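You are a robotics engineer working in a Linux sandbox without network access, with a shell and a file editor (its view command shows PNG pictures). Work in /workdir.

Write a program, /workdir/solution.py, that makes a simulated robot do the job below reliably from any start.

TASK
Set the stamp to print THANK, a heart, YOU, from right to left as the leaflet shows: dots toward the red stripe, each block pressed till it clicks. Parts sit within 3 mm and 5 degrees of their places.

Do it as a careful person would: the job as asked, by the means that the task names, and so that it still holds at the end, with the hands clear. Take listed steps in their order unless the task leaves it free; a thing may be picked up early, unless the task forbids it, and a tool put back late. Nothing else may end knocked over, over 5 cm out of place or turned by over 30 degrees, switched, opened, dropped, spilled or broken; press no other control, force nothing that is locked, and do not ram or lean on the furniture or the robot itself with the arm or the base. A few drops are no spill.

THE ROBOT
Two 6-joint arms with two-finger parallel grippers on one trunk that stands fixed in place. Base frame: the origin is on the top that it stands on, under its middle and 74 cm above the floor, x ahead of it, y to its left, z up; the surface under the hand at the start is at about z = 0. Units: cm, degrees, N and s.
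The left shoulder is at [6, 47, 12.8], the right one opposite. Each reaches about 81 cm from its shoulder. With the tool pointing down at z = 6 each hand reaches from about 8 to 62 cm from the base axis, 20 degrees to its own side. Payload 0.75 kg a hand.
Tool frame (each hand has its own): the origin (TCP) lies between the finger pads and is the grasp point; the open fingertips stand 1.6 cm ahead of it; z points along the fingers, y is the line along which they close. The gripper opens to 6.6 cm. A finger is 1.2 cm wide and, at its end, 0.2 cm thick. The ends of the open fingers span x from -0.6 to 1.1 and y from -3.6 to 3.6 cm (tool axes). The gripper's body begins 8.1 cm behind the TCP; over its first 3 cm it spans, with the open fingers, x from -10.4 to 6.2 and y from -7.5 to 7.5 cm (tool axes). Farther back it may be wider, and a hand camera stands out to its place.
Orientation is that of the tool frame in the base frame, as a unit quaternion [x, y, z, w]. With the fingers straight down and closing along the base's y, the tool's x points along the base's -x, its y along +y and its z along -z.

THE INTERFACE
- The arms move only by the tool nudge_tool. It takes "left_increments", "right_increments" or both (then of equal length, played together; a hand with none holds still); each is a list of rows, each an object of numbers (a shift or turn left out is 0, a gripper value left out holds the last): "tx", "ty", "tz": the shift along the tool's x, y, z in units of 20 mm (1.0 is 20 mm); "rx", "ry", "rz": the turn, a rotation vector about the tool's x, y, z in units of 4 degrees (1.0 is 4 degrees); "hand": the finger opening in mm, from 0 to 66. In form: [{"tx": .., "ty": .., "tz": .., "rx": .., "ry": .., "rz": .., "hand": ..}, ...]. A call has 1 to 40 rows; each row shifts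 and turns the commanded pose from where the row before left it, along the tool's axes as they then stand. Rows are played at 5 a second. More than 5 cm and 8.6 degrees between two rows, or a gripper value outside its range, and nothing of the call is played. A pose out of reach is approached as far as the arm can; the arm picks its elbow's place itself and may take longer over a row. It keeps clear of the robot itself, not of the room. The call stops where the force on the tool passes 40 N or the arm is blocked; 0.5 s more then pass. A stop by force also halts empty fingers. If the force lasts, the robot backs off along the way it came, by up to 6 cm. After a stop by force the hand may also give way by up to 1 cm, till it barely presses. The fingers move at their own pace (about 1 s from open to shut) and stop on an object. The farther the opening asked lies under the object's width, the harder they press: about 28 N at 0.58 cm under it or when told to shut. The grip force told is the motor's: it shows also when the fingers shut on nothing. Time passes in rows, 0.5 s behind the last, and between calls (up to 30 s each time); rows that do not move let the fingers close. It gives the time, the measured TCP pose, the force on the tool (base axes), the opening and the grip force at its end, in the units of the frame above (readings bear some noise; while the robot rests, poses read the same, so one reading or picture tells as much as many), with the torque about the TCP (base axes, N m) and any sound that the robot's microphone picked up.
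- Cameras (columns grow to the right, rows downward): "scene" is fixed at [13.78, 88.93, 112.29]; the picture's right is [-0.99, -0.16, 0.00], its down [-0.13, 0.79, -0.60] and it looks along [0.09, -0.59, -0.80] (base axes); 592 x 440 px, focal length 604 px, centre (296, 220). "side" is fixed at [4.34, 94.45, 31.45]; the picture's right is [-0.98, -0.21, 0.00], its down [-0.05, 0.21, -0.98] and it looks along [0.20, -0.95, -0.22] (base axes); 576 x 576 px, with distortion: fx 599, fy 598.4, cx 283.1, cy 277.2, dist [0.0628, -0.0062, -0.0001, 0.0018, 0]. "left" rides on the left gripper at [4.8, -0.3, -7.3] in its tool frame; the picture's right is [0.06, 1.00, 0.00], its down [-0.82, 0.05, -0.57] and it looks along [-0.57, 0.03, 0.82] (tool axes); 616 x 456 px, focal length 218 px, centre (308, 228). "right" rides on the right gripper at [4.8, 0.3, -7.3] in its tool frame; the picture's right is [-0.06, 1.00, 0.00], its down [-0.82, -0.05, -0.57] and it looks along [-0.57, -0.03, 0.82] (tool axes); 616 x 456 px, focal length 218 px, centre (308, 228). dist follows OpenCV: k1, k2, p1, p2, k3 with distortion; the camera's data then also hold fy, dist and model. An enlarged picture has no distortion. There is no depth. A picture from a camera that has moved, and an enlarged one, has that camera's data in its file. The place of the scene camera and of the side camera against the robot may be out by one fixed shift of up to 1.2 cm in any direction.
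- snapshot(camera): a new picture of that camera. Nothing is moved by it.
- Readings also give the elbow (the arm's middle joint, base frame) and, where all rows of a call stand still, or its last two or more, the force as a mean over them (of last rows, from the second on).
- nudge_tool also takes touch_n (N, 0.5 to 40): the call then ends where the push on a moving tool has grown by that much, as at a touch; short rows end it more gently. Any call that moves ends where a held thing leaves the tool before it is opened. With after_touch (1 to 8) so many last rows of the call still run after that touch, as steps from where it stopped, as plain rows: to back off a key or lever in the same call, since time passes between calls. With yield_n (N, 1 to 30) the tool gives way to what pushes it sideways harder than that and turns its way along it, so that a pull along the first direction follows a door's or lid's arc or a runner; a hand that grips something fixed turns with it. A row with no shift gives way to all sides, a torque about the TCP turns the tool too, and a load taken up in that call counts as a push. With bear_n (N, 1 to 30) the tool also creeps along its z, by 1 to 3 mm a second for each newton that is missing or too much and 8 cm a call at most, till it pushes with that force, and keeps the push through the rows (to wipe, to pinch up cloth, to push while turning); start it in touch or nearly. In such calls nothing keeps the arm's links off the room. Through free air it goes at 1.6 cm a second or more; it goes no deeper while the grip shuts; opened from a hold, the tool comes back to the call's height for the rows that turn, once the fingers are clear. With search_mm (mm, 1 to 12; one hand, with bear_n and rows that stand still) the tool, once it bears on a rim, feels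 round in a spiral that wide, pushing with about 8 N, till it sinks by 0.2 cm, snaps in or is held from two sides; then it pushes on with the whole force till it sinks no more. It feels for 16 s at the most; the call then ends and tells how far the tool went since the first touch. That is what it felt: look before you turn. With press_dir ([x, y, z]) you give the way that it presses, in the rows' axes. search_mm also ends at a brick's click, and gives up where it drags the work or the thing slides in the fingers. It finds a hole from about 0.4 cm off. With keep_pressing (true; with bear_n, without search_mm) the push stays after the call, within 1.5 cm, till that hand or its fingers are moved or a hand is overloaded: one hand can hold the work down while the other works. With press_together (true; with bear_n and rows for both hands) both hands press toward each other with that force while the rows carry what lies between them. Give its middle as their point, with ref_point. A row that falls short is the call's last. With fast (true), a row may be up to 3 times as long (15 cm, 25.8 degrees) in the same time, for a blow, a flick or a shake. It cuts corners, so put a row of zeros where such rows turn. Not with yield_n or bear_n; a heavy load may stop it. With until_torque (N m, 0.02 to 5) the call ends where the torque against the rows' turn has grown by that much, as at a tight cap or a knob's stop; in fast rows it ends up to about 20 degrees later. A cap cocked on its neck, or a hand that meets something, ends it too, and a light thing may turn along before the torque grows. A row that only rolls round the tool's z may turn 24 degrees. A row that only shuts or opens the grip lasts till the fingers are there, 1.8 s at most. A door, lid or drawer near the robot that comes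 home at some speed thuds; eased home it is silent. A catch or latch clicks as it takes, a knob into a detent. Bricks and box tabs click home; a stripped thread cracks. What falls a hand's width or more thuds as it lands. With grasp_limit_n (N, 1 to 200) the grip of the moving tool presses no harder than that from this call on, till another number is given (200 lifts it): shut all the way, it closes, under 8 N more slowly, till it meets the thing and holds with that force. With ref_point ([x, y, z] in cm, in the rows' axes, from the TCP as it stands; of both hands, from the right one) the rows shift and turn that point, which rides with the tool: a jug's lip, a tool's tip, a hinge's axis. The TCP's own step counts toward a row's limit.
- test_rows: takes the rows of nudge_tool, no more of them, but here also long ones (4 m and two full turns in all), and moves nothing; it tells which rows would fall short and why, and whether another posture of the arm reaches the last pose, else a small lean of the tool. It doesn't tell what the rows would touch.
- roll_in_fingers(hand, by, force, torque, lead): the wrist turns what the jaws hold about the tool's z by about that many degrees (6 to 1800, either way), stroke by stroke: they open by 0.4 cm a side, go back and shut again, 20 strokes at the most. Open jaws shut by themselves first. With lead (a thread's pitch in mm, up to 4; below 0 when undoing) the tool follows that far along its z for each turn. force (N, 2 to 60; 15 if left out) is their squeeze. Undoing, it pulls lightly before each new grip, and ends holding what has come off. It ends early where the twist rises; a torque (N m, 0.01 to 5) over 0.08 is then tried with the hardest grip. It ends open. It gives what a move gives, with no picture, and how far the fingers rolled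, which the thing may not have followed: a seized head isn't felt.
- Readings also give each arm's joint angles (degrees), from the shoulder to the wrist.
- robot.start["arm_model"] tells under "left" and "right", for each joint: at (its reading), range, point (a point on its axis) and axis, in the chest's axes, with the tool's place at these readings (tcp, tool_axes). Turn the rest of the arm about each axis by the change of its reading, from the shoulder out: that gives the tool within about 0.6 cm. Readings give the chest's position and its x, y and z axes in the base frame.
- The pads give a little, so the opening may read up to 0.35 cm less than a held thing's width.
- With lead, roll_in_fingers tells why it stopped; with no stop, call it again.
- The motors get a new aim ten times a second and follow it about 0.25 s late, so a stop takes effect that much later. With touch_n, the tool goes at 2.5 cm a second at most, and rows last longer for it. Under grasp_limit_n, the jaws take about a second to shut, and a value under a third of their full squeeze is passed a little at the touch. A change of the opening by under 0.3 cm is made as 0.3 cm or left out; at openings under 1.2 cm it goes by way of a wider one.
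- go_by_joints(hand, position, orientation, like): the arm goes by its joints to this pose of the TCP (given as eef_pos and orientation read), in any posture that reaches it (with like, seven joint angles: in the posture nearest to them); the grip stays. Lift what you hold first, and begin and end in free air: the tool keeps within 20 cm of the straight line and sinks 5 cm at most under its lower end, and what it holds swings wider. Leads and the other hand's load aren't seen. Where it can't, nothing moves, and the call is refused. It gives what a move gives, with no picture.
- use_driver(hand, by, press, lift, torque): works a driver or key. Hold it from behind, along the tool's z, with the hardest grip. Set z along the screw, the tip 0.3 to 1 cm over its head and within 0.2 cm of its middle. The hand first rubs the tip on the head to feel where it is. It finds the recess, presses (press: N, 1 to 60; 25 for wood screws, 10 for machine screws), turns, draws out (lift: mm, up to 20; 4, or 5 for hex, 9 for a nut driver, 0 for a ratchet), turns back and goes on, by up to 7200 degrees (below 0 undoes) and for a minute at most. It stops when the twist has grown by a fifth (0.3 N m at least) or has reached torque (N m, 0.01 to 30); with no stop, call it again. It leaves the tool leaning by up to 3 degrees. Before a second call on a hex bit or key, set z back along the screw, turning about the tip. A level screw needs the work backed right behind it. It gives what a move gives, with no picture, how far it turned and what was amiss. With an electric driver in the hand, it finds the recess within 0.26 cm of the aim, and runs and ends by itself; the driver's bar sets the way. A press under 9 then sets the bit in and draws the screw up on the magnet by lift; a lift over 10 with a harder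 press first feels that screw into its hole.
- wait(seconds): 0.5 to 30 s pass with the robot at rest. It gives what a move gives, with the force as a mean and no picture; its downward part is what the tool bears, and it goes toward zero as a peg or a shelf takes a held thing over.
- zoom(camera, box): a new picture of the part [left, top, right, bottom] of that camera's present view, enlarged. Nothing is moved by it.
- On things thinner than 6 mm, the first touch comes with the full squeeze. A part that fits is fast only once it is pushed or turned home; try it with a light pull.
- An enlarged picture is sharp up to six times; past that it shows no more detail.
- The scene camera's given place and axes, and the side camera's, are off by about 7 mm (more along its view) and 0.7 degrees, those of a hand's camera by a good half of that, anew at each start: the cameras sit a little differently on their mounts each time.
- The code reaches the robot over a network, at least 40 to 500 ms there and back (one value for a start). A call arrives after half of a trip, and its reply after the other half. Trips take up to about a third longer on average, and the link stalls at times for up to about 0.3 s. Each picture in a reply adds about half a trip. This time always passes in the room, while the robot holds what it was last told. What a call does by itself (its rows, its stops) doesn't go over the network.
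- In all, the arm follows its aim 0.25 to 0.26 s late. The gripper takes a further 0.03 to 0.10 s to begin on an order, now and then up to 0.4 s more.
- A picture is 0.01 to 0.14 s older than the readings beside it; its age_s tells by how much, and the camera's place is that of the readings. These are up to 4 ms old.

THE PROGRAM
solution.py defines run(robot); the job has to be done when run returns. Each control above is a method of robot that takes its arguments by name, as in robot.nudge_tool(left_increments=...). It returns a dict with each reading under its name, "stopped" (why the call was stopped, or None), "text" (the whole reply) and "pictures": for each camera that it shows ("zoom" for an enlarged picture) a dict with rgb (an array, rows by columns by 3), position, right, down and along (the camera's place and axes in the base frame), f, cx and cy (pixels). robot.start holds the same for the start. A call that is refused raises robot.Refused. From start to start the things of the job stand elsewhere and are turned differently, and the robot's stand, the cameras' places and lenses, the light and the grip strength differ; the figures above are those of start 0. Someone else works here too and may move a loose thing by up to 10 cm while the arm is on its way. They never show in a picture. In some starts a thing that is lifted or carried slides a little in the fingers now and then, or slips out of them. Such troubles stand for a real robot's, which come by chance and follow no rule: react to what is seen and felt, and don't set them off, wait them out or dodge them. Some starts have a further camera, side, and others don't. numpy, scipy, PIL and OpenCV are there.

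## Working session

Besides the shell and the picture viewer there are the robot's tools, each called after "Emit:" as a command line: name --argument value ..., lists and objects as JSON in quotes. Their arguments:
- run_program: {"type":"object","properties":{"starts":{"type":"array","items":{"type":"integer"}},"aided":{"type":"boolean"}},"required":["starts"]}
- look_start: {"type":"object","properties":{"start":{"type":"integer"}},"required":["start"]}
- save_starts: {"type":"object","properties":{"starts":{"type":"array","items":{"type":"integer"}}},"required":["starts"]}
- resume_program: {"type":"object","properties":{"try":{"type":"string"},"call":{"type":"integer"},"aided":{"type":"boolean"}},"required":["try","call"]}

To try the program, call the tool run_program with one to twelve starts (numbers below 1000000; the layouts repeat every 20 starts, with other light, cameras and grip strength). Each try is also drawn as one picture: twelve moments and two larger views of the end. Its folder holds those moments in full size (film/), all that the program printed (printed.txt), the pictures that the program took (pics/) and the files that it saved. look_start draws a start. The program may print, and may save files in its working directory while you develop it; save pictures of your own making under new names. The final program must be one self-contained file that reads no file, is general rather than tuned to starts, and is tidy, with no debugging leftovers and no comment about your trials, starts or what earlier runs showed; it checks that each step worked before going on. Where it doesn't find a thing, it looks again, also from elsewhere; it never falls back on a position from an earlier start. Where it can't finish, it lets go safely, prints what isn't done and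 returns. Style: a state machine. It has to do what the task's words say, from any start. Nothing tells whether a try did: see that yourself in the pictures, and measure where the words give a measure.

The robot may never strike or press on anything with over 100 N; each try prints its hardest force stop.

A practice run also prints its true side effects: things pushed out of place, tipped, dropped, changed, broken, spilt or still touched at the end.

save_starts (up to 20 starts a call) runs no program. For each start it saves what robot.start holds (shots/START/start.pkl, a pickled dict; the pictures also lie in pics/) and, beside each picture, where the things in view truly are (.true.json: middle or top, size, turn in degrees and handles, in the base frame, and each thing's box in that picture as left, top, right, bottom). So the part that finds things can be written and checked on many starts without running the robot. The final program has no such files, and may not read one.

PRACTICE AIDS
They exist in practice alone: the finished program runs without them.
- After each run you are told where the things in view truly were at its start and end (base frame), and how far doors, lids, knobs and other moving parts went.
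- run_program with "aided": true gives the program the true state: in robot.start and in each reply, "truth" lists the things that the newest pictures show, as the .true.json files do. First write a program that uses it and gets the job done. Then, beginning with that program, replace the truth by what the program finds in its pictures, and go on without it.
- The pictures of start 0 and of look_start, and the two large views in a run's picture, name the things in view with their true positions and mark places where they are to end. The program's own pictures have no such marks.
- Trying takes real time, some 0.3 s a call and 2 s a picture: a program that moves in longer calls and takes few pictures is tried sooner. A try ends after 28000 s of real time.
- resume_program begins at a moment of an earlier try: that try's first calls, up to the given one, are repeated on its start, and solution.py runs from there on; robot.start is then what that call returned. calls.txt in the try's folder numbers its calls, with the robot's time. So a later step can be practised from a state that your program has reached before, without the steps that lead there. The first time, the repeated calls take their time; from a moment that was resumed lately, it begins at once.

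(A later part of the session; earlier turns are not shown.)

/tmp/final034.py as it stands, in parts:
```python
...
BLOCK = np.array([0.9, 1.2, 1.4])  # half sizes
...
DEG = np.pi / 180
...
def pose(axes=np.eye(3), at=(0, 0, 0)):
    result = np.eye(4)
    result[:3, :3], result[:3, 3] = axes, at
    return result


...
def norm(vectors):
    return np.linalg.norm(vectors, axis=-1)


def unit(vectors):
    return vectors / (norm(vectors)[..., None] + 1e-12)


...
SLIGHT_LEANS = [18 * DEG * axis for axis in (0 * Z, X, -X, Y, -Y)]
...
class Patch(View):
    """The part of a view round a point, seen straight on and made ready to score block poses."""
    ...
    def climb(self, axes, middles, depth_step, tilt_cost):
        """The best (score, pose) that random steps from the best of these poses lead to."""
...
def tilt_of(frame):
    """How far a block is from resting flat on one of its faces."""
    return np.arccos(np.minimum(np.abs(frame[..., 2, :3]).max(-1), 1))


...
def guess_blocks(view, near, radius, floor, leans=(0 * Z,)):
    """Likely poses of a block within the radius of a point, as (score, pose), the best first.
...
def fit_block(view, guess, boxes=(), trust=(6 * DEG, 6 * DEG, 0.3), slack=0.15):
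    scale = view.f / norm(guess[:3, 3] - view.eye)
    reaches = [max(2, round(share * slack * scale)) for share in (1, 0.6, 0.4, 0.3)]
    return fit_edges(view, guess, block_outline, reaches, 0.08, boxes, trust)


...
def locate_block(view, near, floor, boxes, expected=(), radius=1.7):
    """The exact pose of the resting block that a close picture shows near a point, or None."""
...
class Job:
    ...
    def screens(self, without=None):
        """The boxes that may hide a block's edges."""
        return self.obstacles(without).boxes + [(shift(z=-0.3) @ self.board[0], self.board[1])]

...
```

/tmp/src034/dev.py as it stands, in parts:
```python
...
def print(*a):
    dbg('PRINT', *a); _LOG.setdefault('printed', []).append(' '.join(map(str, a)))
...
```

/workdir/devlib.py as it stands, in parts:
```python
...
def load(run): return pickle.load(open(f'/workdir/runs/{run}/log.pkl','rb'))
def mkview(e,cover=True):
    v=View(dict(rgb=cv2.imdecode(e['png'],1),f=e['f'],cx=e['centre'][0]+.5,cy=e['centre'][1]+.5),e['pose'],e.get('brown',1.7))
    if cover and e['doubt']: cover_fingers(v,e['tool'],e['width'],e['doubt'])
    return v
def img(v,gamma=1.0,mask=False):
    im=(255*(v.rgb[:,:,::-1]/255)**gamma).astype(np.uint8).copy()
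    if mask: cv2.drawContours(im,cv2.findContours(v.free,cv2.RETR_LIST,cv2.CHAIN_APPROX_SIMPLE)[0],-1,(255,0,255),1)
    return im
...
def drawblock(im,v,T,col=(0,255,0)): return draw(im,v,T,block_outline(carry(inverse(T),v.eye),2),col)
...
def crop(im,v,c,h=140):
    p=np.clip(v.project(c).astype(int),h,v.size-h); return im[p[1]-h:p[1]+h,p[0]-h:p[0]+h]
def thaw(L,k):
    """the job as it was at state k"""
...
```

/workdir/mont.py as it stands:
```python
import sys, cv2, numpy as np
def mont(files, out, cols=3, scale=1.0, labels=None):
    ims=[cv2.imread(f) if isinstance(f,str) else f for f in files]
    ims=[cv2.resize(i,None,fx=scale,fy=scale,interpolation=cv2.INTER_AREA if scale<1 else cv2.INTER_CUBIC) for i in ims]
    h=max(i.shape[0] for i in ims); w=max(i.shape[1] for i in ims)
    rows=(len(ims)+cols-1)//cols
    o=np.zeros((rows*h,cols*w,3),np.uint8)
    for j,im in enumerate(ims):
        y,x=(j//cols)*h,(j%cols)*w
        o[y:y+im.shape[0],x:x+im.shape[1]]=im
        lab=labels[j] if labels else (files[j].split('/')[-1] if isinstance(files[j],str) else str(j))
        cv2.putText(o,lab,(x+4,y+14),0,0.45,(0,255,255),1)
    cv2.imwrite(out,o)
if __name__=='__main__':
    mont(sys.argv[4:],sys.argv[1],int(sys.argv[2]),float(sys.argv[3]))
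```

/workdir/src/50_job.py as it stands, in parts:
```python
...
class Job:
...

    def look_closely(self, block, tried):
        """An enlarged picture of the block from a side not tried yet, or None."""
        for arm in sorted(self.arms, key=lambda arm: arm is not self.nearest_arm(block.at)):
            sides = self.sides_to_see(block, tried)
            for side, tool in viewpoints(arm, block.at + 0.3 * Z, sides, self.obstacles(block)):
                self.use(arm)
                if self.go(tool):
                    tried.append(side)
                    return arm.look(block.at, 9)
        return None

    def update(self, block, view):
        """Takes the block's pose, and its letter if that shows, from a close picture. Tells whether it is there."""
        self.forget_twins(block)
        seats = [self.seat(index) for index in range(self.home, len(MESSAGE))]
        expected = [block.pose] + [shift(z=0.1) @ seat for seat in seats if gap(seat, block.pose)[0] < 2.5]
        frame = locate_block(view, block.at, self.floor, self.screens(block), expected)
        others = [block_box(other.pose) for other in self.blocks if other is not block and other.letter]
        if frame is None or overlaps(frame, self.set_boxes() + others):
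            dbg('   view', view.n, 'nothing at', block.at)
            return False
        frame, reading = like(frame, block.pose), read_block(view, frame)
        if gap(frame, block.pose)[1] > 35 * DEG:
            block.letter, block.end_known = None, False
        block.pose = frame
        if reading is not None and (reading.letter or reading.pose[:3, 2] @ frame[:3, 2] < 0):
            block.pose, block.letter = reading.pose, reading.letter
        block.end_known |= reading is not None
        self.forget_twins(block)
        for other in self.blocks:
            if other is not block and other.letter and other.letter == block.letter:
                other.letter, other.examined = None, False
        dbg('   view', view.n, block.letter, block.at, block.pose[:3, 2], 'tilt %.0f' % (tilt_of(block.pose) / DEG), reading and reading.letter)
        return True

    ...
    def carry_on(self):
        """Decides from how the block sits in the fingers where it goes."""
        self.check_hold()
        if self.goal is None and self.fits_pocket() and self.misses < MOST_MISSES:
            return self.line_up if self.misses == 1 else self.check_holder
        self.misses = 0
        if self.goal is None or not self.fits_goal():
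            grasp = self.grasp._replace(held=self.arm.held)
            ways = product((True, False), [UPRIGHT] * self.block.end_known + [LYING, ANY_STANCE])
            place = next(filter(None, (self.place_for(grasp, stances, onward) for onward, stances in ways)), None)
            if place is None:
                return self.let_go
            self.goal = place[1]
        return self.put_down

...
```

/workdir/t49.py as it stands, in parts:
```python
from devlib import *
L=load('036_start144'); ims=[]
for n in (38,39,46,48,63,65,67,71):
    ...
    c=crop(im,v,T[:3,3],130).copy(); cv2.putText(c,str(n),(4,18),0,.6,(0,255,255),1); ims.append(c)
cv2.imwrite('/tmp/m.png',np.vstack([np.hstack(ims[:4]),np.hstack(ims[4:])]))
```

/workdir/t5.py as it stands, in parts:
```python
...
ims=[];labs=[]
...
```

```bash
cd /workdir && cat > t50.py <<'E'
from devlib import *
L=load('036_start144'); ims=[]
u=unit(np.array([.98,.18,0]))
T=pose(np.column_stack([Z,np.cross(u,Z),u]),(8.3,-31.68,.9))
print(BLOCK)
for n in range(36,72):
    e=L['views'][n]
    if e['by'] not in('look_closely','pick','put_down') or e['f']<400: continue
    job=thaw(L,e['state']); b=job.block
    if b is None or norm(b.at-T[:3,3])>3: continue
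    v=mkview(e); im=img(v)
    boxes=job.screens(b)
    patch=Patch(v,b.at,10)
    sc,fr=patch.climb(b.pose[None,:3,:3],b.pose[None,:3,3],.1,.3)
    f=fit_block(v,fr,boxes)
    print(n,e['by'],'expected',b.at,'score %.2f share %.2f count %d'%(sc,f.share,f.count),f.pose[:3,3],'tilt %.0f'%(tilt_of(f.pose)/DEG))
    for s,g in guess_blocks(v,b.at,1.7,job.floor,SLIGHT_LEANS)[:4]:
        f2=fit_block(v,g,boxes)
        print('      guess score %.2f share %.2f count %d'%(s,f2.share,f2.count),f2.pose[:3,3],'tilt %.0f'%(tilt_of(f2.pose)/DEG),'long',f2.pose[:3,2])
    r=locate_block(v,b.at,job.floor,boxes,[b.pose]); print('   ->',None if r is None else (r[:3,3],round(tilt_of(r)/DEG)))
    a=crop(im,v,T[:3,3],150).copy()
    drawblock(im,v,f.pose,(0,255,0))
    if r is not None: drawblock(im,v,r,(0,0,255))
    c=crop(im,v,T[:3,3],150).copy(); cv2.putText(c,str(n),(4,18),0,.6,(0,255,255),1); ims.append(np.vstack([a,c]))
while len(ims)%5: ims.append(ims[0]*0)
cv2.imwrite('/tmp/m.png',np.vstack([np.hstack(ims[i:i+5]) for i in range(0,len(ims),5)]))
E
python3 t50.py
```

```text
[0.9 1.2 1.4]
38 look_closely expected [  8.32 -31.59   0.81] score 0.38 share 0.63 count 141 [  8.04 -31.77   0.75] tilt 2
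      guess score 0.46 share 0.23 count 35 [  7.19 -32.27   0.77] tilt 37 long [0.71 0.4  0.58]
      guess score 0.40 share 0.35 count 59 [  7.03 -32.28   1.35] tilt 16 long [-0.04  0.28  0.96]
      guess score 0.40 share 0.34 count 58 [  7.08 -32.26   1.4 ] tilt 16 long [-0.03  0.28  0.96]
      guess score 0.40 share 0.35 count 60 [  7.07 -32.25   1.4 ] tilt 16 long [-0.03  0.28  0.96]
   -> None
39 look_closely expected [  8.32 -31.59   0.81] score 0.66 share 0.97 count 218 [  8.38 -31.72   1.03] tilt 1
      guess score 0.67 share 0.90 count 202 [  8.34 -31.74   1.07] tilt 1 long [0.98 0.18 0.02]
      guess score 0.67 share 0.90 count 202 [  8.34 -31.74   1.07] tilt 1 long [0.98 0.18 0.02]
      guess score 0.66 share 0.97 count 218 [  8.41 -31.71   1.01] tilt 1 long [0.98 0.18 0.02]
      guess score 0.66 share 0.97 count 218 [  8.41 -31.71   1.01] tilt 1 long [0.98 0.18 0.02]
   -> (array([  8.42, -31.71,   1.01]), 0)
40 look_closely expected [  8.32 -31.59   0.81] score 0.37 share 0.76 count 172 [  8.24 -31.65   0.89] tilt 2
      guess score 0.38 share 0.45 count 81 [  8.16 -31.65   0.84] tilt 8 long [-0.02  1.   -0.  ]
      guess score 0.38 share 0.49 count 89 [  8.31 -31.65   1.01] tilt 8 long [0.01 1.   0.03]
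      guess score 0.37 share 0.21 count 32 [  7.09 -31.52   1.41] tilt 34 long [-0.53 -0.16  0.83]
      guess score 0.37 share 0.24 count 44 [  7.05 -31.36   1.3 ] tilt 12 long [ 0.01 -0.99 -0.16]
   -> (array([  8.28, -31.65,   0.94]), 0)
41 look_closely expected [  8.32 -31.59   0.81] score 0.61 share 0.64 count 112 [  8.07 -31.76   0.63] tilt 5
      guess score 0.59 share 0.87 count 153 [  8.25 -31.69   0.89] tilt 2 long [ 0.98  0.18 -0.03]
      guess score 0.59 share 0.86 count 152 [  8.26 -31.69   0.89] tilt 2 long [ 0.98  0.18 -0.03]
      guess score 0.57 share 0.89 count 156 [  8.26 -31.69   0.9 ] tilt 1 long [ 0.98  0.18 -0.03]
      guess score 0.57 share 0.86 count 152 [  8.26 -31.69   0.9 ] tilt 1 long [ 0.98  0.18 -0.03]
   -> (array([  8.25, -31.69,   0.89]), 0)
42 look_closely expected [  8.32 -31.59   0.81] score 0.52 share 0.75 count 169 [  8.2  -31.82   0.81] tilt 3
      guess score 0.53 share 0.75 count 169 [  8.22 -31.79   0.83] tilt 3 long [ 0.99  0.16 -0.03]
      guess score 0.53 share 0.75 count 168 [  8.21 -31.81   0.82] tilt 3 long [ 0.99  0.16 -0.03]
      guess score 0.52 share 0.72 count 163 [  8.32 -31.67   0.95] tilt 1 long [ 0.98  0.18 -0.02]
      guess score 0.52 share 0.71 count 160 [  8.32 -31.67   0.95] tilt 1 long [ 0.98  0.18 -0.02]
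   -> (array([  8.24, -31.77,   0.86]), 0)
43 look_closely expected [  8.32 -31.59   0.81] score 0.52 share 0.88 count 199 [  8.26 -31.65   0.91] tilt 2
      guess score 0.52 share 0.88 count 198 [  8.26 -31.65   0.92] tilt 2 long [-0.98 -0.18  0.03]
      guess score 0.52 share 0.88 count 198 [  8.26 -31.65   0.92] tilt 2 long [ 0.98  0.18 -0.03]
      guess score 0.52 share 0.88 count 198 [  8.26 -31.65   0.92] tilt 2 long [ 0.98  0.18 -0.03]
      guess score 0.52 share 0.88 count 197 [  8.25 -31.65   0.89] tilt 2 long [ 0.98  0.18 -0.03]
   -> (array([  8.23, -31.64,   0.88]), 0)
46 pick expected [  8.25 -31.66   0.91] score 0.77 share 0.72 count 108 [  8.03 -31.79   0.53] tilt 14
      guess score 0.72 share 0.73 count 110 [  8.18 -31.75   0.81] tilt 12 long [ 0.96  0.17 -0.2 ]
      guess score 0.67 share 0.68 count 77 [  8.24 -31.8    0.98] tilt 16 long [ 0.95  0.18 -0.26]
      guess score 0.66 share 0.68 count 77 [  8.25 -31.81   0.99] tilt 16 long [ 0.95  0.18 -0.26]
      guess score 0.64 share 0.57 count 100 [  8.39 -31.62   1.6 ] tilt 18 long [ 0.27 -0.13  0.95]
   -> (array([  7.82, -31.82,   0.1 ]), 14)
48 pick expected [  7.82 -31.82   0.11] score 0.50 share 0.50 count 88 [  7.59 -31.8    0.36] tilt 6
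      guess score 0.47 share 0.25 count 44 [  6.84 -31.84   1.05] tilt 21 long [0.93 0.08 0.35]
      guess score 0.46 share 0.27 count 47 [  6.77 -31.88   0.95] tilt 22 long [0.92 0.1  0.37]
      guess score 0.45 share 0.65 count 114 [  8.15 -31.72   0.76] tilt 2 long [ 0.98  0.18 -0.04]
      guess score 0.44 share 0.66 count 116 [  8.15 -31.72   0.76] tilt 2 long [ 0.98  0.18 -0.04]
   -> None
49 look_closely expected [  7.82 -31.82   0.11] score 0.42 share 0.38 count 85 [  7.38 -32.16   0.13] tilt 6
      guess score 0.46 share 0.21 count 31 [  7.16 -32.34   0.71] tilt 37 long [0.7  0.41 0.58]
      guess score 0.38 share 0.41 count 93 [  8.25 -31.9    0.96] tilt 9 long [-0.14  0.99 -0.03]
      guess score 0.37 share 0.64 count 145 [  8.23 -31.72   0.86] tilt 1 long [ 0.98  0.19 -0.02]
      guess score 0.37 share 0.65 count 147 [  8.24 -31.71   0.87] tilt 1 long [ 0.98  0.19 -0.02]
   -> None
50 look_closely expected [  7.82 -31.82   0.11] score 0.39 share 0.48 count 85 [  7.44 -31.42   0.28] tilt 5
      guess score 0.43 share 0.26 count 39 [  6.89 -31.48   0.62] tilt 36 long [ 0.83 -0.07  0.56]
      guess score 0.38 share 0.49 count 88 [  8.25 -31.67   0.95] tilt 8 long [-0.01  1.    0.  ]
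      guess score 0.38 share 0.44 count 79 [  8.29 -31.67   0.99] tilt 10 long [0.05 1.   0.08]
      guess score 0.38 share 0.48 count 86 [  8.23 -31.67   0.92] tilt 8 long [-0.02  1.    0.  ]
   -> None
63 look_closely expected [  8.38 -31.55   0.89] score 0.38 share 0.40 count 70 [  7.81 -32.01   0.68] tilt 14
      guess score 0.49 share 0.59 count 89 [  7.15 -32.     0.78] tilt 37 long [0.75 0.29 0.6 ]
      guess score 0.41 share 0.40 count 68 [  7.03 -32.19   1.36] tilt 13 long [0.01 0.23 0.97]
      guess score 0.40 share 0.33 count 56 [  7.04 -32.15   1.4 ] tilt 14 long [0.03 0.24 0.97]
      guess score 0.40 share 0.34 count 58 [  7.03 -32.15   1.4 ] tilt 14 long [0.03 0.24 0.97]
   -> None
64 look_closely expected [  8.38 -31.55   0.89] score 0.66 share 0.95 count 199 [  8.45 -31.74   1.02] tilt 2
      guess score 0.66 share 0.86 count 179 [  8.36 -31.78   1.1 ] tilt 1 long [0.98 0.18 0.02]
      guess score 0.66 share 0.86 count 180 [  8.36 -31.78   1.1 ] tilt 1 long [0.98 0.18 0.02]
      guess score 0.66 share 0.94 count 197 [  8.44 -31.74   1.03] tilt 2 long [0.98 0.18 0.03]
      guess score 0.65 share 0.94 count 198 [  8.48 -31.72   0.99] tilt 2 long [0.98 0.18 0.03]
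   -> (array([  8.44, -31.75,   1.04]), 0)
65 look_closely expected [  8.38 -31.55   0.89] score 0.37 share 0.37 count 65 [  7.87 -31.48   0.61] tilt 7
      guess score 0.38 share 0.49 count 88 [  8.16 -31.66   0.83] tilt 7 long [-0.03  1.   -0.  ]
      guess score 0.38 share 0.50 count 90 [  8.22 -31.67   0.89] tilt 5 long [-0.02  1.    0.  ]
      guess score 0.37 share 0.35 count 64 [  7.02 -31.32   1.27] tilt 17 long [-0.09 -0.96 -0.26]
      guess score 0.37 share 0.24 count 43 [  7.07 -31.38   1.31] tilt 12 long [ 0.   -0.98 -0.17]
   -> None
66 look_closely expected [  8.38 -31.55   0.89] score 0.51 share 0.78 count 176 [  8.22 -31.82   0.81] tilt 3
      guess score 0.51 share 0.77 count 173 [  8.23 -31.81   0.82] tilt 2 long [ 0.99  0.16 -0.03]
      guess score 0.51 share 0.77 count 173 [  8.23 -31.81   0.82] tilt 2 long [ 0.99  0.16 -0.03]
      guess score 0.51 share 0.77 count 174 [  8.23 -31.81   0.82] tilt 2 long [ 0.99  0.16 -0.03]
      guess score 0.50 share 0.69 count 156 [  8.31 -31.71   0.92] tilt 1 long [ 0.98  0.18 -0.02]
   -> (array([  8.24, -31.79,   0.85]), 0)
67 look_closely expected [  8.38 -31.55   0.89] score 0.37 share 0.69 count 137 [  8.18 -31.57   0.85] tilt 2
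      guess score 0.40 share 0.51 count 96 [  8.17 -31.61   0.72] tilt 9 long [-0.15  0.98 -0.15]
      guess score 0.39 share 0.52 count 97 [  8.2  -31.64   0.76] tilt 9 long [-0.15  0.98 -0.16]
      guess score 0.39 share 0.51 count 96 [  8.2  -31.64   0.76] tilt 9 long [-0.15  0.98 -0.16]
      guess score 0.39 share 0.49 count 92 [  8.29 -31.69   0.85] tilt 9 long [-0.19  0.97 -0.16]
   -> None
68 look_closely expected [  8.38 -31.55   0.89] score 0.60 share 0.77 count 136 [  8.13 -31.74   0.68] tilt 4
      guess score 0.59 share 0.76 count 134 [  8.25 -31.72   0.84] tilt 3 long [ 0.98  0.19 -0.03]
      guess score 0.59 share 0.87 count 153 [  8.26 -31.69   0.85] tilt 2 long [ 0.98  0.18 -0.03]
      guess score 0.55 share 0.85 count 150 [  8.27 -31.69   0.86] tilt 1 long [ 0.98  0.18 -0.03]
      guess score 0.55 share 0.85 count 149 [  8.27 -31.69   0.87] tilt 1 long [ 0.98  0.18 -0.03]
   -> (array([  8.26, -31.69,   0.86]), 0)
71 pick expected [  8.26 -31.69   0.86] score 0.81 share 0.80 count 120 [  8.35 -31.72   0.89] tilt 0
      guess score 0.80 share 0.73 count 109 [  8.36 -31.73   0.9 ] tilt 1 long [0.98 0.18 0.  ]
      guess score 0.79 share 0.69 count 104 [  8.35 -31.73   0.9 ] tilt 1 long [ 0.98  0.18 -0.01]
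      guess score 0.78 share 0.69 count 104 [  8.34 -31.73   0.91] tilt 1 long [ 0.98  0.18 -0.01]
      guess score 0.78 share 0.78 count 117 [  8.36 -31.72   0.9 ] tilt 1 long [0.98 0.18 0.01]
   -> (array([  8.34, -31.69,   0.76]), 0)
```

```bash
cd /workdir && sed -n 1,230p src/10_core.py
```

```text
"""Sets the type of a stamp: THANK, a heart, YOU, from right to left, dots toward the red stripe.

The arms are calibrated against their own fingers and the holder. Each block is then found and
read with the hand cameras, stood up if it lies, lined up with its pocket by sight and pressed
home. Lengths are in cm, angles in radians, and poses are 4 x 4 matrices in the base frame.
"""
from collections import namedtuple
from contextlib import suppress
from itertools import combinations, islice, product

import cv2
import numpy as np
from scipy.optimize import least_squares
from scipy.spatial.transform import Rotation

MESSAGE = ("T", "H", "A", "N", "K", "heart", "Y", "O", "U")

# A block's axes: x across its thin side, y from the dot to the letter's head, z out of the letter.
BLOCK = np.array([0.9, 1.2, 1.4])  # half sizes
RELIEF = 0.2
# The holder's axes lie in its top: x toward the first pocket, y away from the stripe, z up.
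HOLDER = np.array([11.2, 3.0, 1.1])
POCKET = np.array([0.94, 1.24])
POCKET_DEPTH = 1.0
PITCH = 2.2
BOARD_TOP = 0.8
HOLDER_TOP = BOARD_TOP + 2 * HOLDER[2]

DEG = np.pi / 180
X, Y, Z = np.eye(3)


# ---------------------------------------------------------------- geometry

def turn(vector):
    return cv2.Rodrigues(np.array(vector, float))[0]


def turn_of(matrix):
    return Rotation.from_matrix(matrix[:3, :3]).as_rotvec()


def pose(axes=np.eye(3), at=(0, 0, 0)):
    result = np.eye(4)
    result[:3, :3], result[:3, 3] = axes, at
    return result


def shift(x=0.0, y=0.0, z=0.0):
    return pose(at=(x, y, z))


def inverse(frame):
    return pose(frame[:3, :3].T, -frame[:3, :3].T @ frame[:3, 3])


def carry(frame, points):
    return np.asarray(points, float) @ frame[:3, :3].T + frame[:3, 3]


def norm(vectors):
    return np.linalg.norm(vectors, axis=-1)


def unit(vectors):
    return vectors / (norm(vectors)[..., None] + 1e-12)


def wrap(angle):
    return (angle + np.pi) % (2 * np.pi) - np.pi


def heading(angle):
    return np.array([np.cos(angle), np.sin(angle), 0.0])


def bearing_of(vector):
    return np.arctan2(vector[1], vector[0])


def gap(a, b):
    """The distance and the angle between two poses."""
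    return norm(a[:3, 3] - b[:3, 3]), norm(turn_of(a[:3, :3].T @ b[:3, :3]))


def box_distance(points, frame, half):
    beyond = np.abs((points - frame[:3, 3]) @ frame[:3, :3]) - half
    return norm(np.maximum(beyond, 0)) + np.minimum(beyond.max(-1), 0)


def rod_distance(points, a, b, radius):
    a, b = np.asarray(a, float), np.asarray(b, float)
    share = np.clip((points - a) @ (b - a) / ((b - a) @ (b - a)), 0, 1)
    return norm(points - a - share[..., None] * (b - a)) - radius


def box_hides(eye, points, frame, half):
    """Whether the box lies between the eye and each of the points."""
    start = (eye - frame[:3, 3]) @ frame[:3, :3]
    rays = (points - eye) @ frame[:3, :3] + 1e-9
    low, high = (-half - start) / rays, (half - start) / rays
    enters, leaves = np.minimum(low, high).max(-1), np.maximum(low, high).min(-1)
    return (enters < leaves) & (enters < 1) & (leaves > 0)


# ---------------------------------------------------------------- pictures and edge fitting

def blurred(image, sigma):
    return cv2.GaussianBlur(image.astype(np.float32), (0, 0), sigma)


def camera_pose(picture):
    u, _, vt = np.linalg.svd(np.column_stack([picture["right"], picture["down"], picture["along"]]))
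    return pose(u @ vt, picture["position"])


class View:
    """A picture, the pose of its camera, and a mask of what the hand's own fingers leave free."""

    def __init__(self, picture, frame, brown=1.7):
        self.rgb = picture["rgb"].astype(np.float32)
        self.pose = frame
        self.brown = brown  # the holder's red over its green, to this camera
        self.f = picture["f"]
        self.centre = np.array([picture["cx"], picture["cy"]]) - 0.5
        self.size = np.array(self.rgb.shape[1::-1])
        self.free = np.ones(self.rgb.shape[:2], np.uint8)

    @property
    def eye(self):
        return self.pose[:3, 3]

    def project(self, points):
        local = (np.asarray(points, float) - self.eye) @ self.pose[:3, :3]
        return self.centre + self.f * local[..., :2] / np.maximum(local[..., 2:], 1e-3)

    def on_plane(self, pixels, height):
        flat = (np.asarray(pixels, float) - self.centre) / self.f
        rays = flat @ self.pose[:3, :2].T + self.pose[:3, 2]
        return self.eye + rays * (height - self.eye[2]) / np.minimum(rays[..., 2:], -1e-3)

    def sample(self, pixels, image=None):
        image = self.rgb if image is None else image
        where = pixels.reshape(len(pixels), -1, 2).astype(np.float32)
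        values = cv2.remap(image, where, None, cv2.INTER_LINEAR, borderMode=cv2.BORDER_REPLICATE)
        return values.reshape(pixels.shape[:-1] + image.shape[2:])

    def shows(self, pixels, margin=2):
        inside = ((pixels >= margin) & (pixels <= self.size - 1 - margin)).all(-1)
        index = np.clip(pixels, 0, self.size - 1).astype(int)
        return inside & (self.free[index[..., 1], index[..., 0]] > 0)

    def cover(self, corners):
        outline = cv2.convexHull(np.clip(self.project(corners), -2e4, 2e4).astype(np.int32))
        cv2.fillConvexPoly(self.free, outline, 0)


# An edge runs from a to b. Crossing it toward `out`, the colour changes as `tint` says.
Edge = namedtuple("Edge", "a b out tint")
Fit = namedtuple("Fit", "pose share count weight")
ANY_CHANGE, LESS_RED, BLUER, DARKER, BRIGHTER = (0, 0, 0), (-1, 1, 0), (-1, 0, 1), (-0.5, -0.3, -0.2), (0.2, 0.3, 0.5)


def edge_points(edges, spacing):
    a, b, out, tint = (np.array(column, float) for column in zip(*edges))
    counts = np.maximum(4, norm(b - a) / spacing).astype(int)
    which = np.repeat(np.arange(len(edges)), counts)
    share = np.concatenate([(np.arange(n) + 0.5) / n for n in counts])[:, None]
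    return a[which] + share * (b - a)[which], unit(b - a)[which], out[which], tint[which]


def find_edges(view, pixels, normals, tints, reach):
    """Where the colour changes most as expected along each normal, and whether it does at all."""
    steps = np.arange(-reach - 1, reach + 1.01, 0.5)
    lines = pixels[:, None] + steps[:, None] * normals[:, None]
    sideways = 1.5 * normals[:, None, ::-1] * (1, -1)
    profile = sum(view.sample(lines + k * sideways) for k in (-1, 0, 1)) / 3
    level = (profile[:, 4:] + profile[:, :-4]) / 2 if reach >= 8 else profile.mean(1, keepdims=True)
    change = (profile[:, 4:] - profile[:, :-4]) / (level + 10)
    strength = np.where(tints.any(1)[:, None], (change * tints[:, None]).sum(2), 2 * norm(change))
    best = strength.argmax(1)
    inner = np.clip(best, 1, strength.shape[1] - 2)
    before, peak, after = (strength[np.arange(len(best)), inner + k] for k in (-1, 0, 1))
    offsets = steps[2:-2][inner] + 0.25 * (before - after) / np.minimum(before - 2 * peak + after, -1e-6)
    return pixels + offsets[:, None] * normals, (best == inner) & (peak > 0.12)


def fit_edges(view, frame, outline, reaches, spacing, boxes=(), trust=(np.inf,) * 3):
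    """Moves a thing's pose till its edges lie on those in the picture.

    outline(eye, reach) lists the edges to use, boxes may hide some of them, and trust tells how
    far the given pose may be out (tilt, turn about the upright, distance).
    """
    guess, pull = frame, np.repeat(1 / np.square(trust), (2, 1, 3))
    fit = Fit(frame, 0.0, 0, np.zeros((6, 6)))
    for reach in reaches:
        points, along, out, tints = edge_points(outline(carry(inverse(frame), view.eye), reach), spacing)
        placed = carry(frame, points)
        pixels = view.project(placed)
        seen = view.shows(pixels)
        for box in boxes:
            seen &= ~box_hides(view.eye, placed, *box)
        if seen.sum() < 12:
            return Fit(frame, 0.0, 0, fit.weight)
        points, pixels = points[seen], pixels[seen]
        normals = unit(view.project(carry(frame, points + 0.01 * along[seen])) - pixels)[:, ::-1] * (1, -1)
        outward = view.project(carry(frame, points + 0.01 * out[seen])) - pixels
        normals *= np.where((outward * normals).sum(1) < 0, -1, 1)[:, None]
        found, good = find_edges(view, pixels, normals, tints[seen], reach)
        good &= view.shows(found)
        points, found, normals = points[good], found[good], normals[good]
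        for step in range(6):
            placed = carry(frame, points)
            local = (placed - view.eye) @ view.pose[:3, :3]
            errors = ((view.project(placed) - found) * normals).sum(1)
            slopes = np.column_stack([normals, -(normals * local[:, :2]).sum(1) / local[:, 2]])
            slopes = view.f / local[:, 2:] * slopes @ view.pose[:3, :3].T
            slopes = np.hstack([np.cross(placed - frame[:3, 3], slopes), slopes])
            scale = max(0.7, reach / (2 + step))
            weights = 1 / (1 + (errors / scale) ** 2) ** 2 / (3 * scale) ** 2
            weight = slopes.T @ (slopes * weights[:, None])
            strayed = np.r_[turn_of(frame @ inverse(guess)), frame[:3, 3] - guess[:3, 3]]
            move = -np.linalg.solve(weight + np.diag(pull + np.repeat([30, 0.1], 3)),
                                    slopes.T @ (weights * errors) + pull * strayed)
            frame = pose(turn(move[:3]) @ frame[:3, :3], frame[:3, 3] + move[3:])
        count = int((np.abs(errors) < 1.2).sum())
        fit = Fit(frame, count / seen.sum(), count, weight)
    return fit
```

View /tmp/m.png

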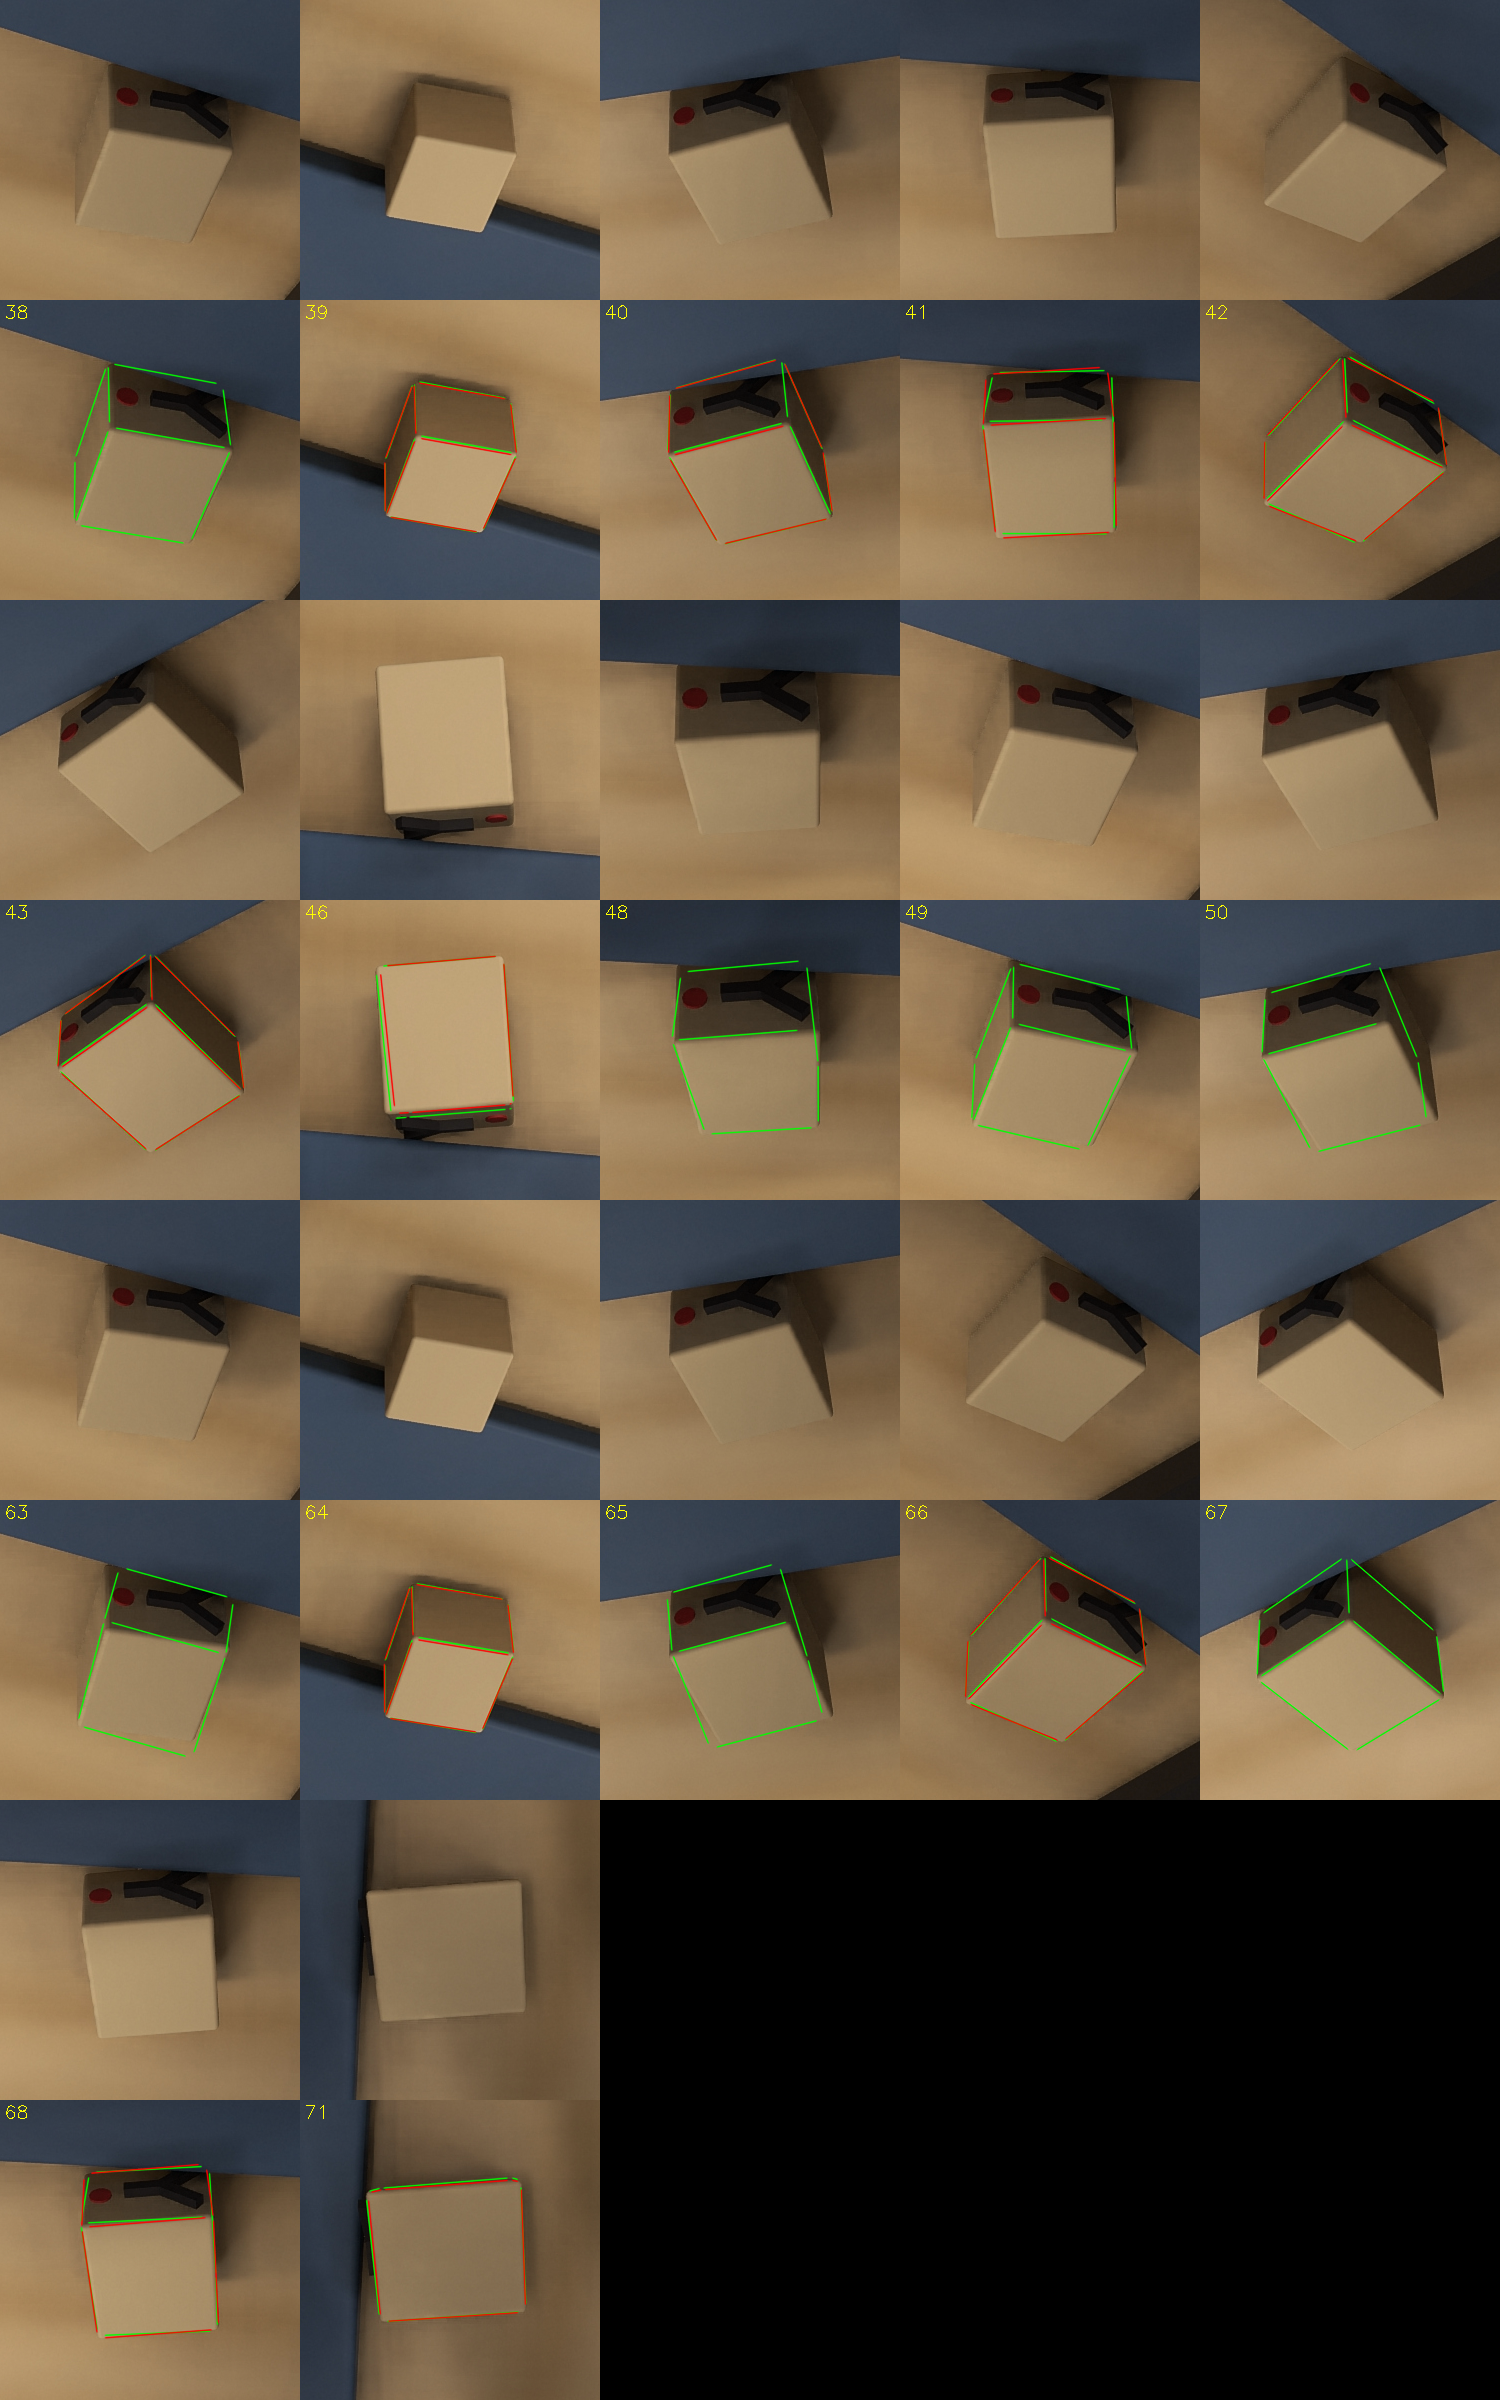

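```bash
cd /workdir && cat mkset.py; nproc; ls runs | awk -F_ '{print $1}' | uniq -c | tr '\n' ' '; ls runs/*/log.pkl | awk -F/ '{print $2}' | tr '\n' ' '; cat build.py ed.py summ.sh
```

```text
"""collect close views of blocks -> /tmp/set.pkl"""
from devlib import *
import os,re
S=[]
for d in sorted(glob.glob('runs/01[2-9]_start*')):
    run=os.path.basename(d); L=load(run); txt=open(d+'/dev.txt').read()
    for m in re.finditer(r'   view (\d+) (nothing at|\S+) \[([^\]]*)\]',txt):
        e=L['views'][int(m[1])]; job=thaw(L,e['state']); at=np.array([float(x) for x in m[3].split()])
        # the aimed point: middle of the zoom on the plane of the block
        v=mkview(e); near=job.goal[:3,3] if e['by']=='put_down' else job.block.at
        if e['by']=='look_closely' and norm(near-at)>2.5: continue
        T=[np.array(t['centre'],float) for k,t in e['truth'].items() if 'block' in k]
        S.append(dict(run=run,e={k:x for k,x in e.items() if k!='truth'},near=near,got=None if m[2]=='nothing at' else at,letter=m[2],T=np.array(T),
           floor=(job.holder,job.board),boxes=job.screens(job.block),expected=job.goal if e['by']=='put_down' else job.block.pose,home=job.home))
pickle.dump(S,open('/tmp/set.pkl','wb')); print(len(S), sum(s['got'] is None for s in S))
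2
      1 002       1 003       3 004       4 005       4 006       1 007       1 008       1 009       1 010       4 011      12 012      12 013       6 014       8 016      12 017      12 018       1 019      12 020       4 021       4 022      12 023      12 024       1 025       1 026       1 027       1 028       1 029       1 030       1 031       6 032       1 033      12 034      12 035       1 036 003_start9 004_start13 004_start3 004_start9 005_start1 005_start18 005_start3 005_start9 006_start0 006_start1 006_start3 006_start9 007_start3 008_start3 009_start3 010_start3 011_start0 011_start1 011_start3 011_start9 012_start0 012_start1 012_start10 012_start11 012_start12 012_start2 012_start4 012_start5 012_start6 012_start7 012_start8 012_start9 013_start13 013_start14 013_start15 013_start16 013_start17 013_start18 013_start19 013_start21 013_start23 013_start24 013_start29 013_start32 014_start22 014_start26 014_start27 014_start30 014_start33 014_start34 016_start41 016_start42 016_start43 016_start46 016_start47 016_start50 016_start53 016_start54 017_start60 017_start61 017_start62 017_start63 017_start64 017_start65 017_start66 017_start67 017_start68 017_start69 017_start70 017_start71 018_start72 018_start73 018_start74 018_start75 018_start76 018_start77 018_start78 018_start79 018_start80 018_start81 018_start82 018_start83 019_start74 020_start84 020_start85 020_start86 020_start87 020_start88 020_start89 020_start90 020_start91 020_start92 020_start93 020_start94 020_start97 021_start73 021_start78 021_start84 021_start85 022_start73 022_start78 022_start86 022_start90 024_start101 024_start104 024_start112 024_start113 024_start114 024_start115 024_start116 024_start117 024_start118 024_start119 024_start121 024_start124 025_start101 026_start104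 027_start104 028_start101 029_start101 030_start101 031_start101 032_start0 032_start1 032_start2 032_start3 032_start4 032_start5 033_start101 036_start144 """python3 build.py [final] [x.py ...] [run:state]"""
import sys,glob,re,pickle,base64
src=''.join(open(f).read() for f in sorted(glob.glob('/workdir/src/[0-9]*.py')))
args=sys.argv[1:]
if 'final' in args:
    src=''.join(l for l in src.splitlines(True) if not l.lstrip().startswith('dbg('))
else:
    for a in args:
        if a.endswith('.py'): src+='\n'+open(a).read()
        else:
            run,k=a.split(':'); call,name,blob=pickle.load(open(f'/workdir/runs/{run}/log.pkl','rb'))['states'][int(k)]
            src+=f'\nRESUME=({name!r},{base64.b64encode(blob)!r})\n'; print('resume',run,'call',call,name)
    src+=open('/workdir/src/dev.py').read()
compile(src,'solution.py','exec'); open('/workdir/solution.py','w').write(src); print(len(src.splitlines()),'lines')
c,b,a,p,j=['src/10_core.py','src/20_blocks.py','src/30_arm.py','src/40_plan.py','src/50_job.py']
def sub(path, old, new, count=1):
    s=open(path).read(); assert s.count(old)>=1, (path, old); open(path,'w').write(s.replace(old,new) if count==0 else s.replace(old,new,count))
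def between(path, start, end, new):
    s=open(path).read(); i=s.index(start); k=s.index(end,i+len(start)) if end else len(s); open(path,'w').write(s[:i]+new+s[k:])
#!/bin/bash
for d in runs/$1_start*; do echo "--- $d $(grep -c '\] pick ' $d/dev.txt) picks $(tail -1 $d/dev.txt | cut -c1-100)"; grep -E 'SETBACK|MISS|<|REFUSED|Trace|no way|tamp|let_go|== [0-9]+ search' $d/dev.txt | grep -v -E "heard: snap|None \['stops so far[^']*'\]$|< test_rows" | sed -E 's/^\[[^]]*\] *//; s/MISS.*/MISS/; s/== [0-9]+/==/' | cut -c1-${W:-150} | sort | uniq -c; done
```

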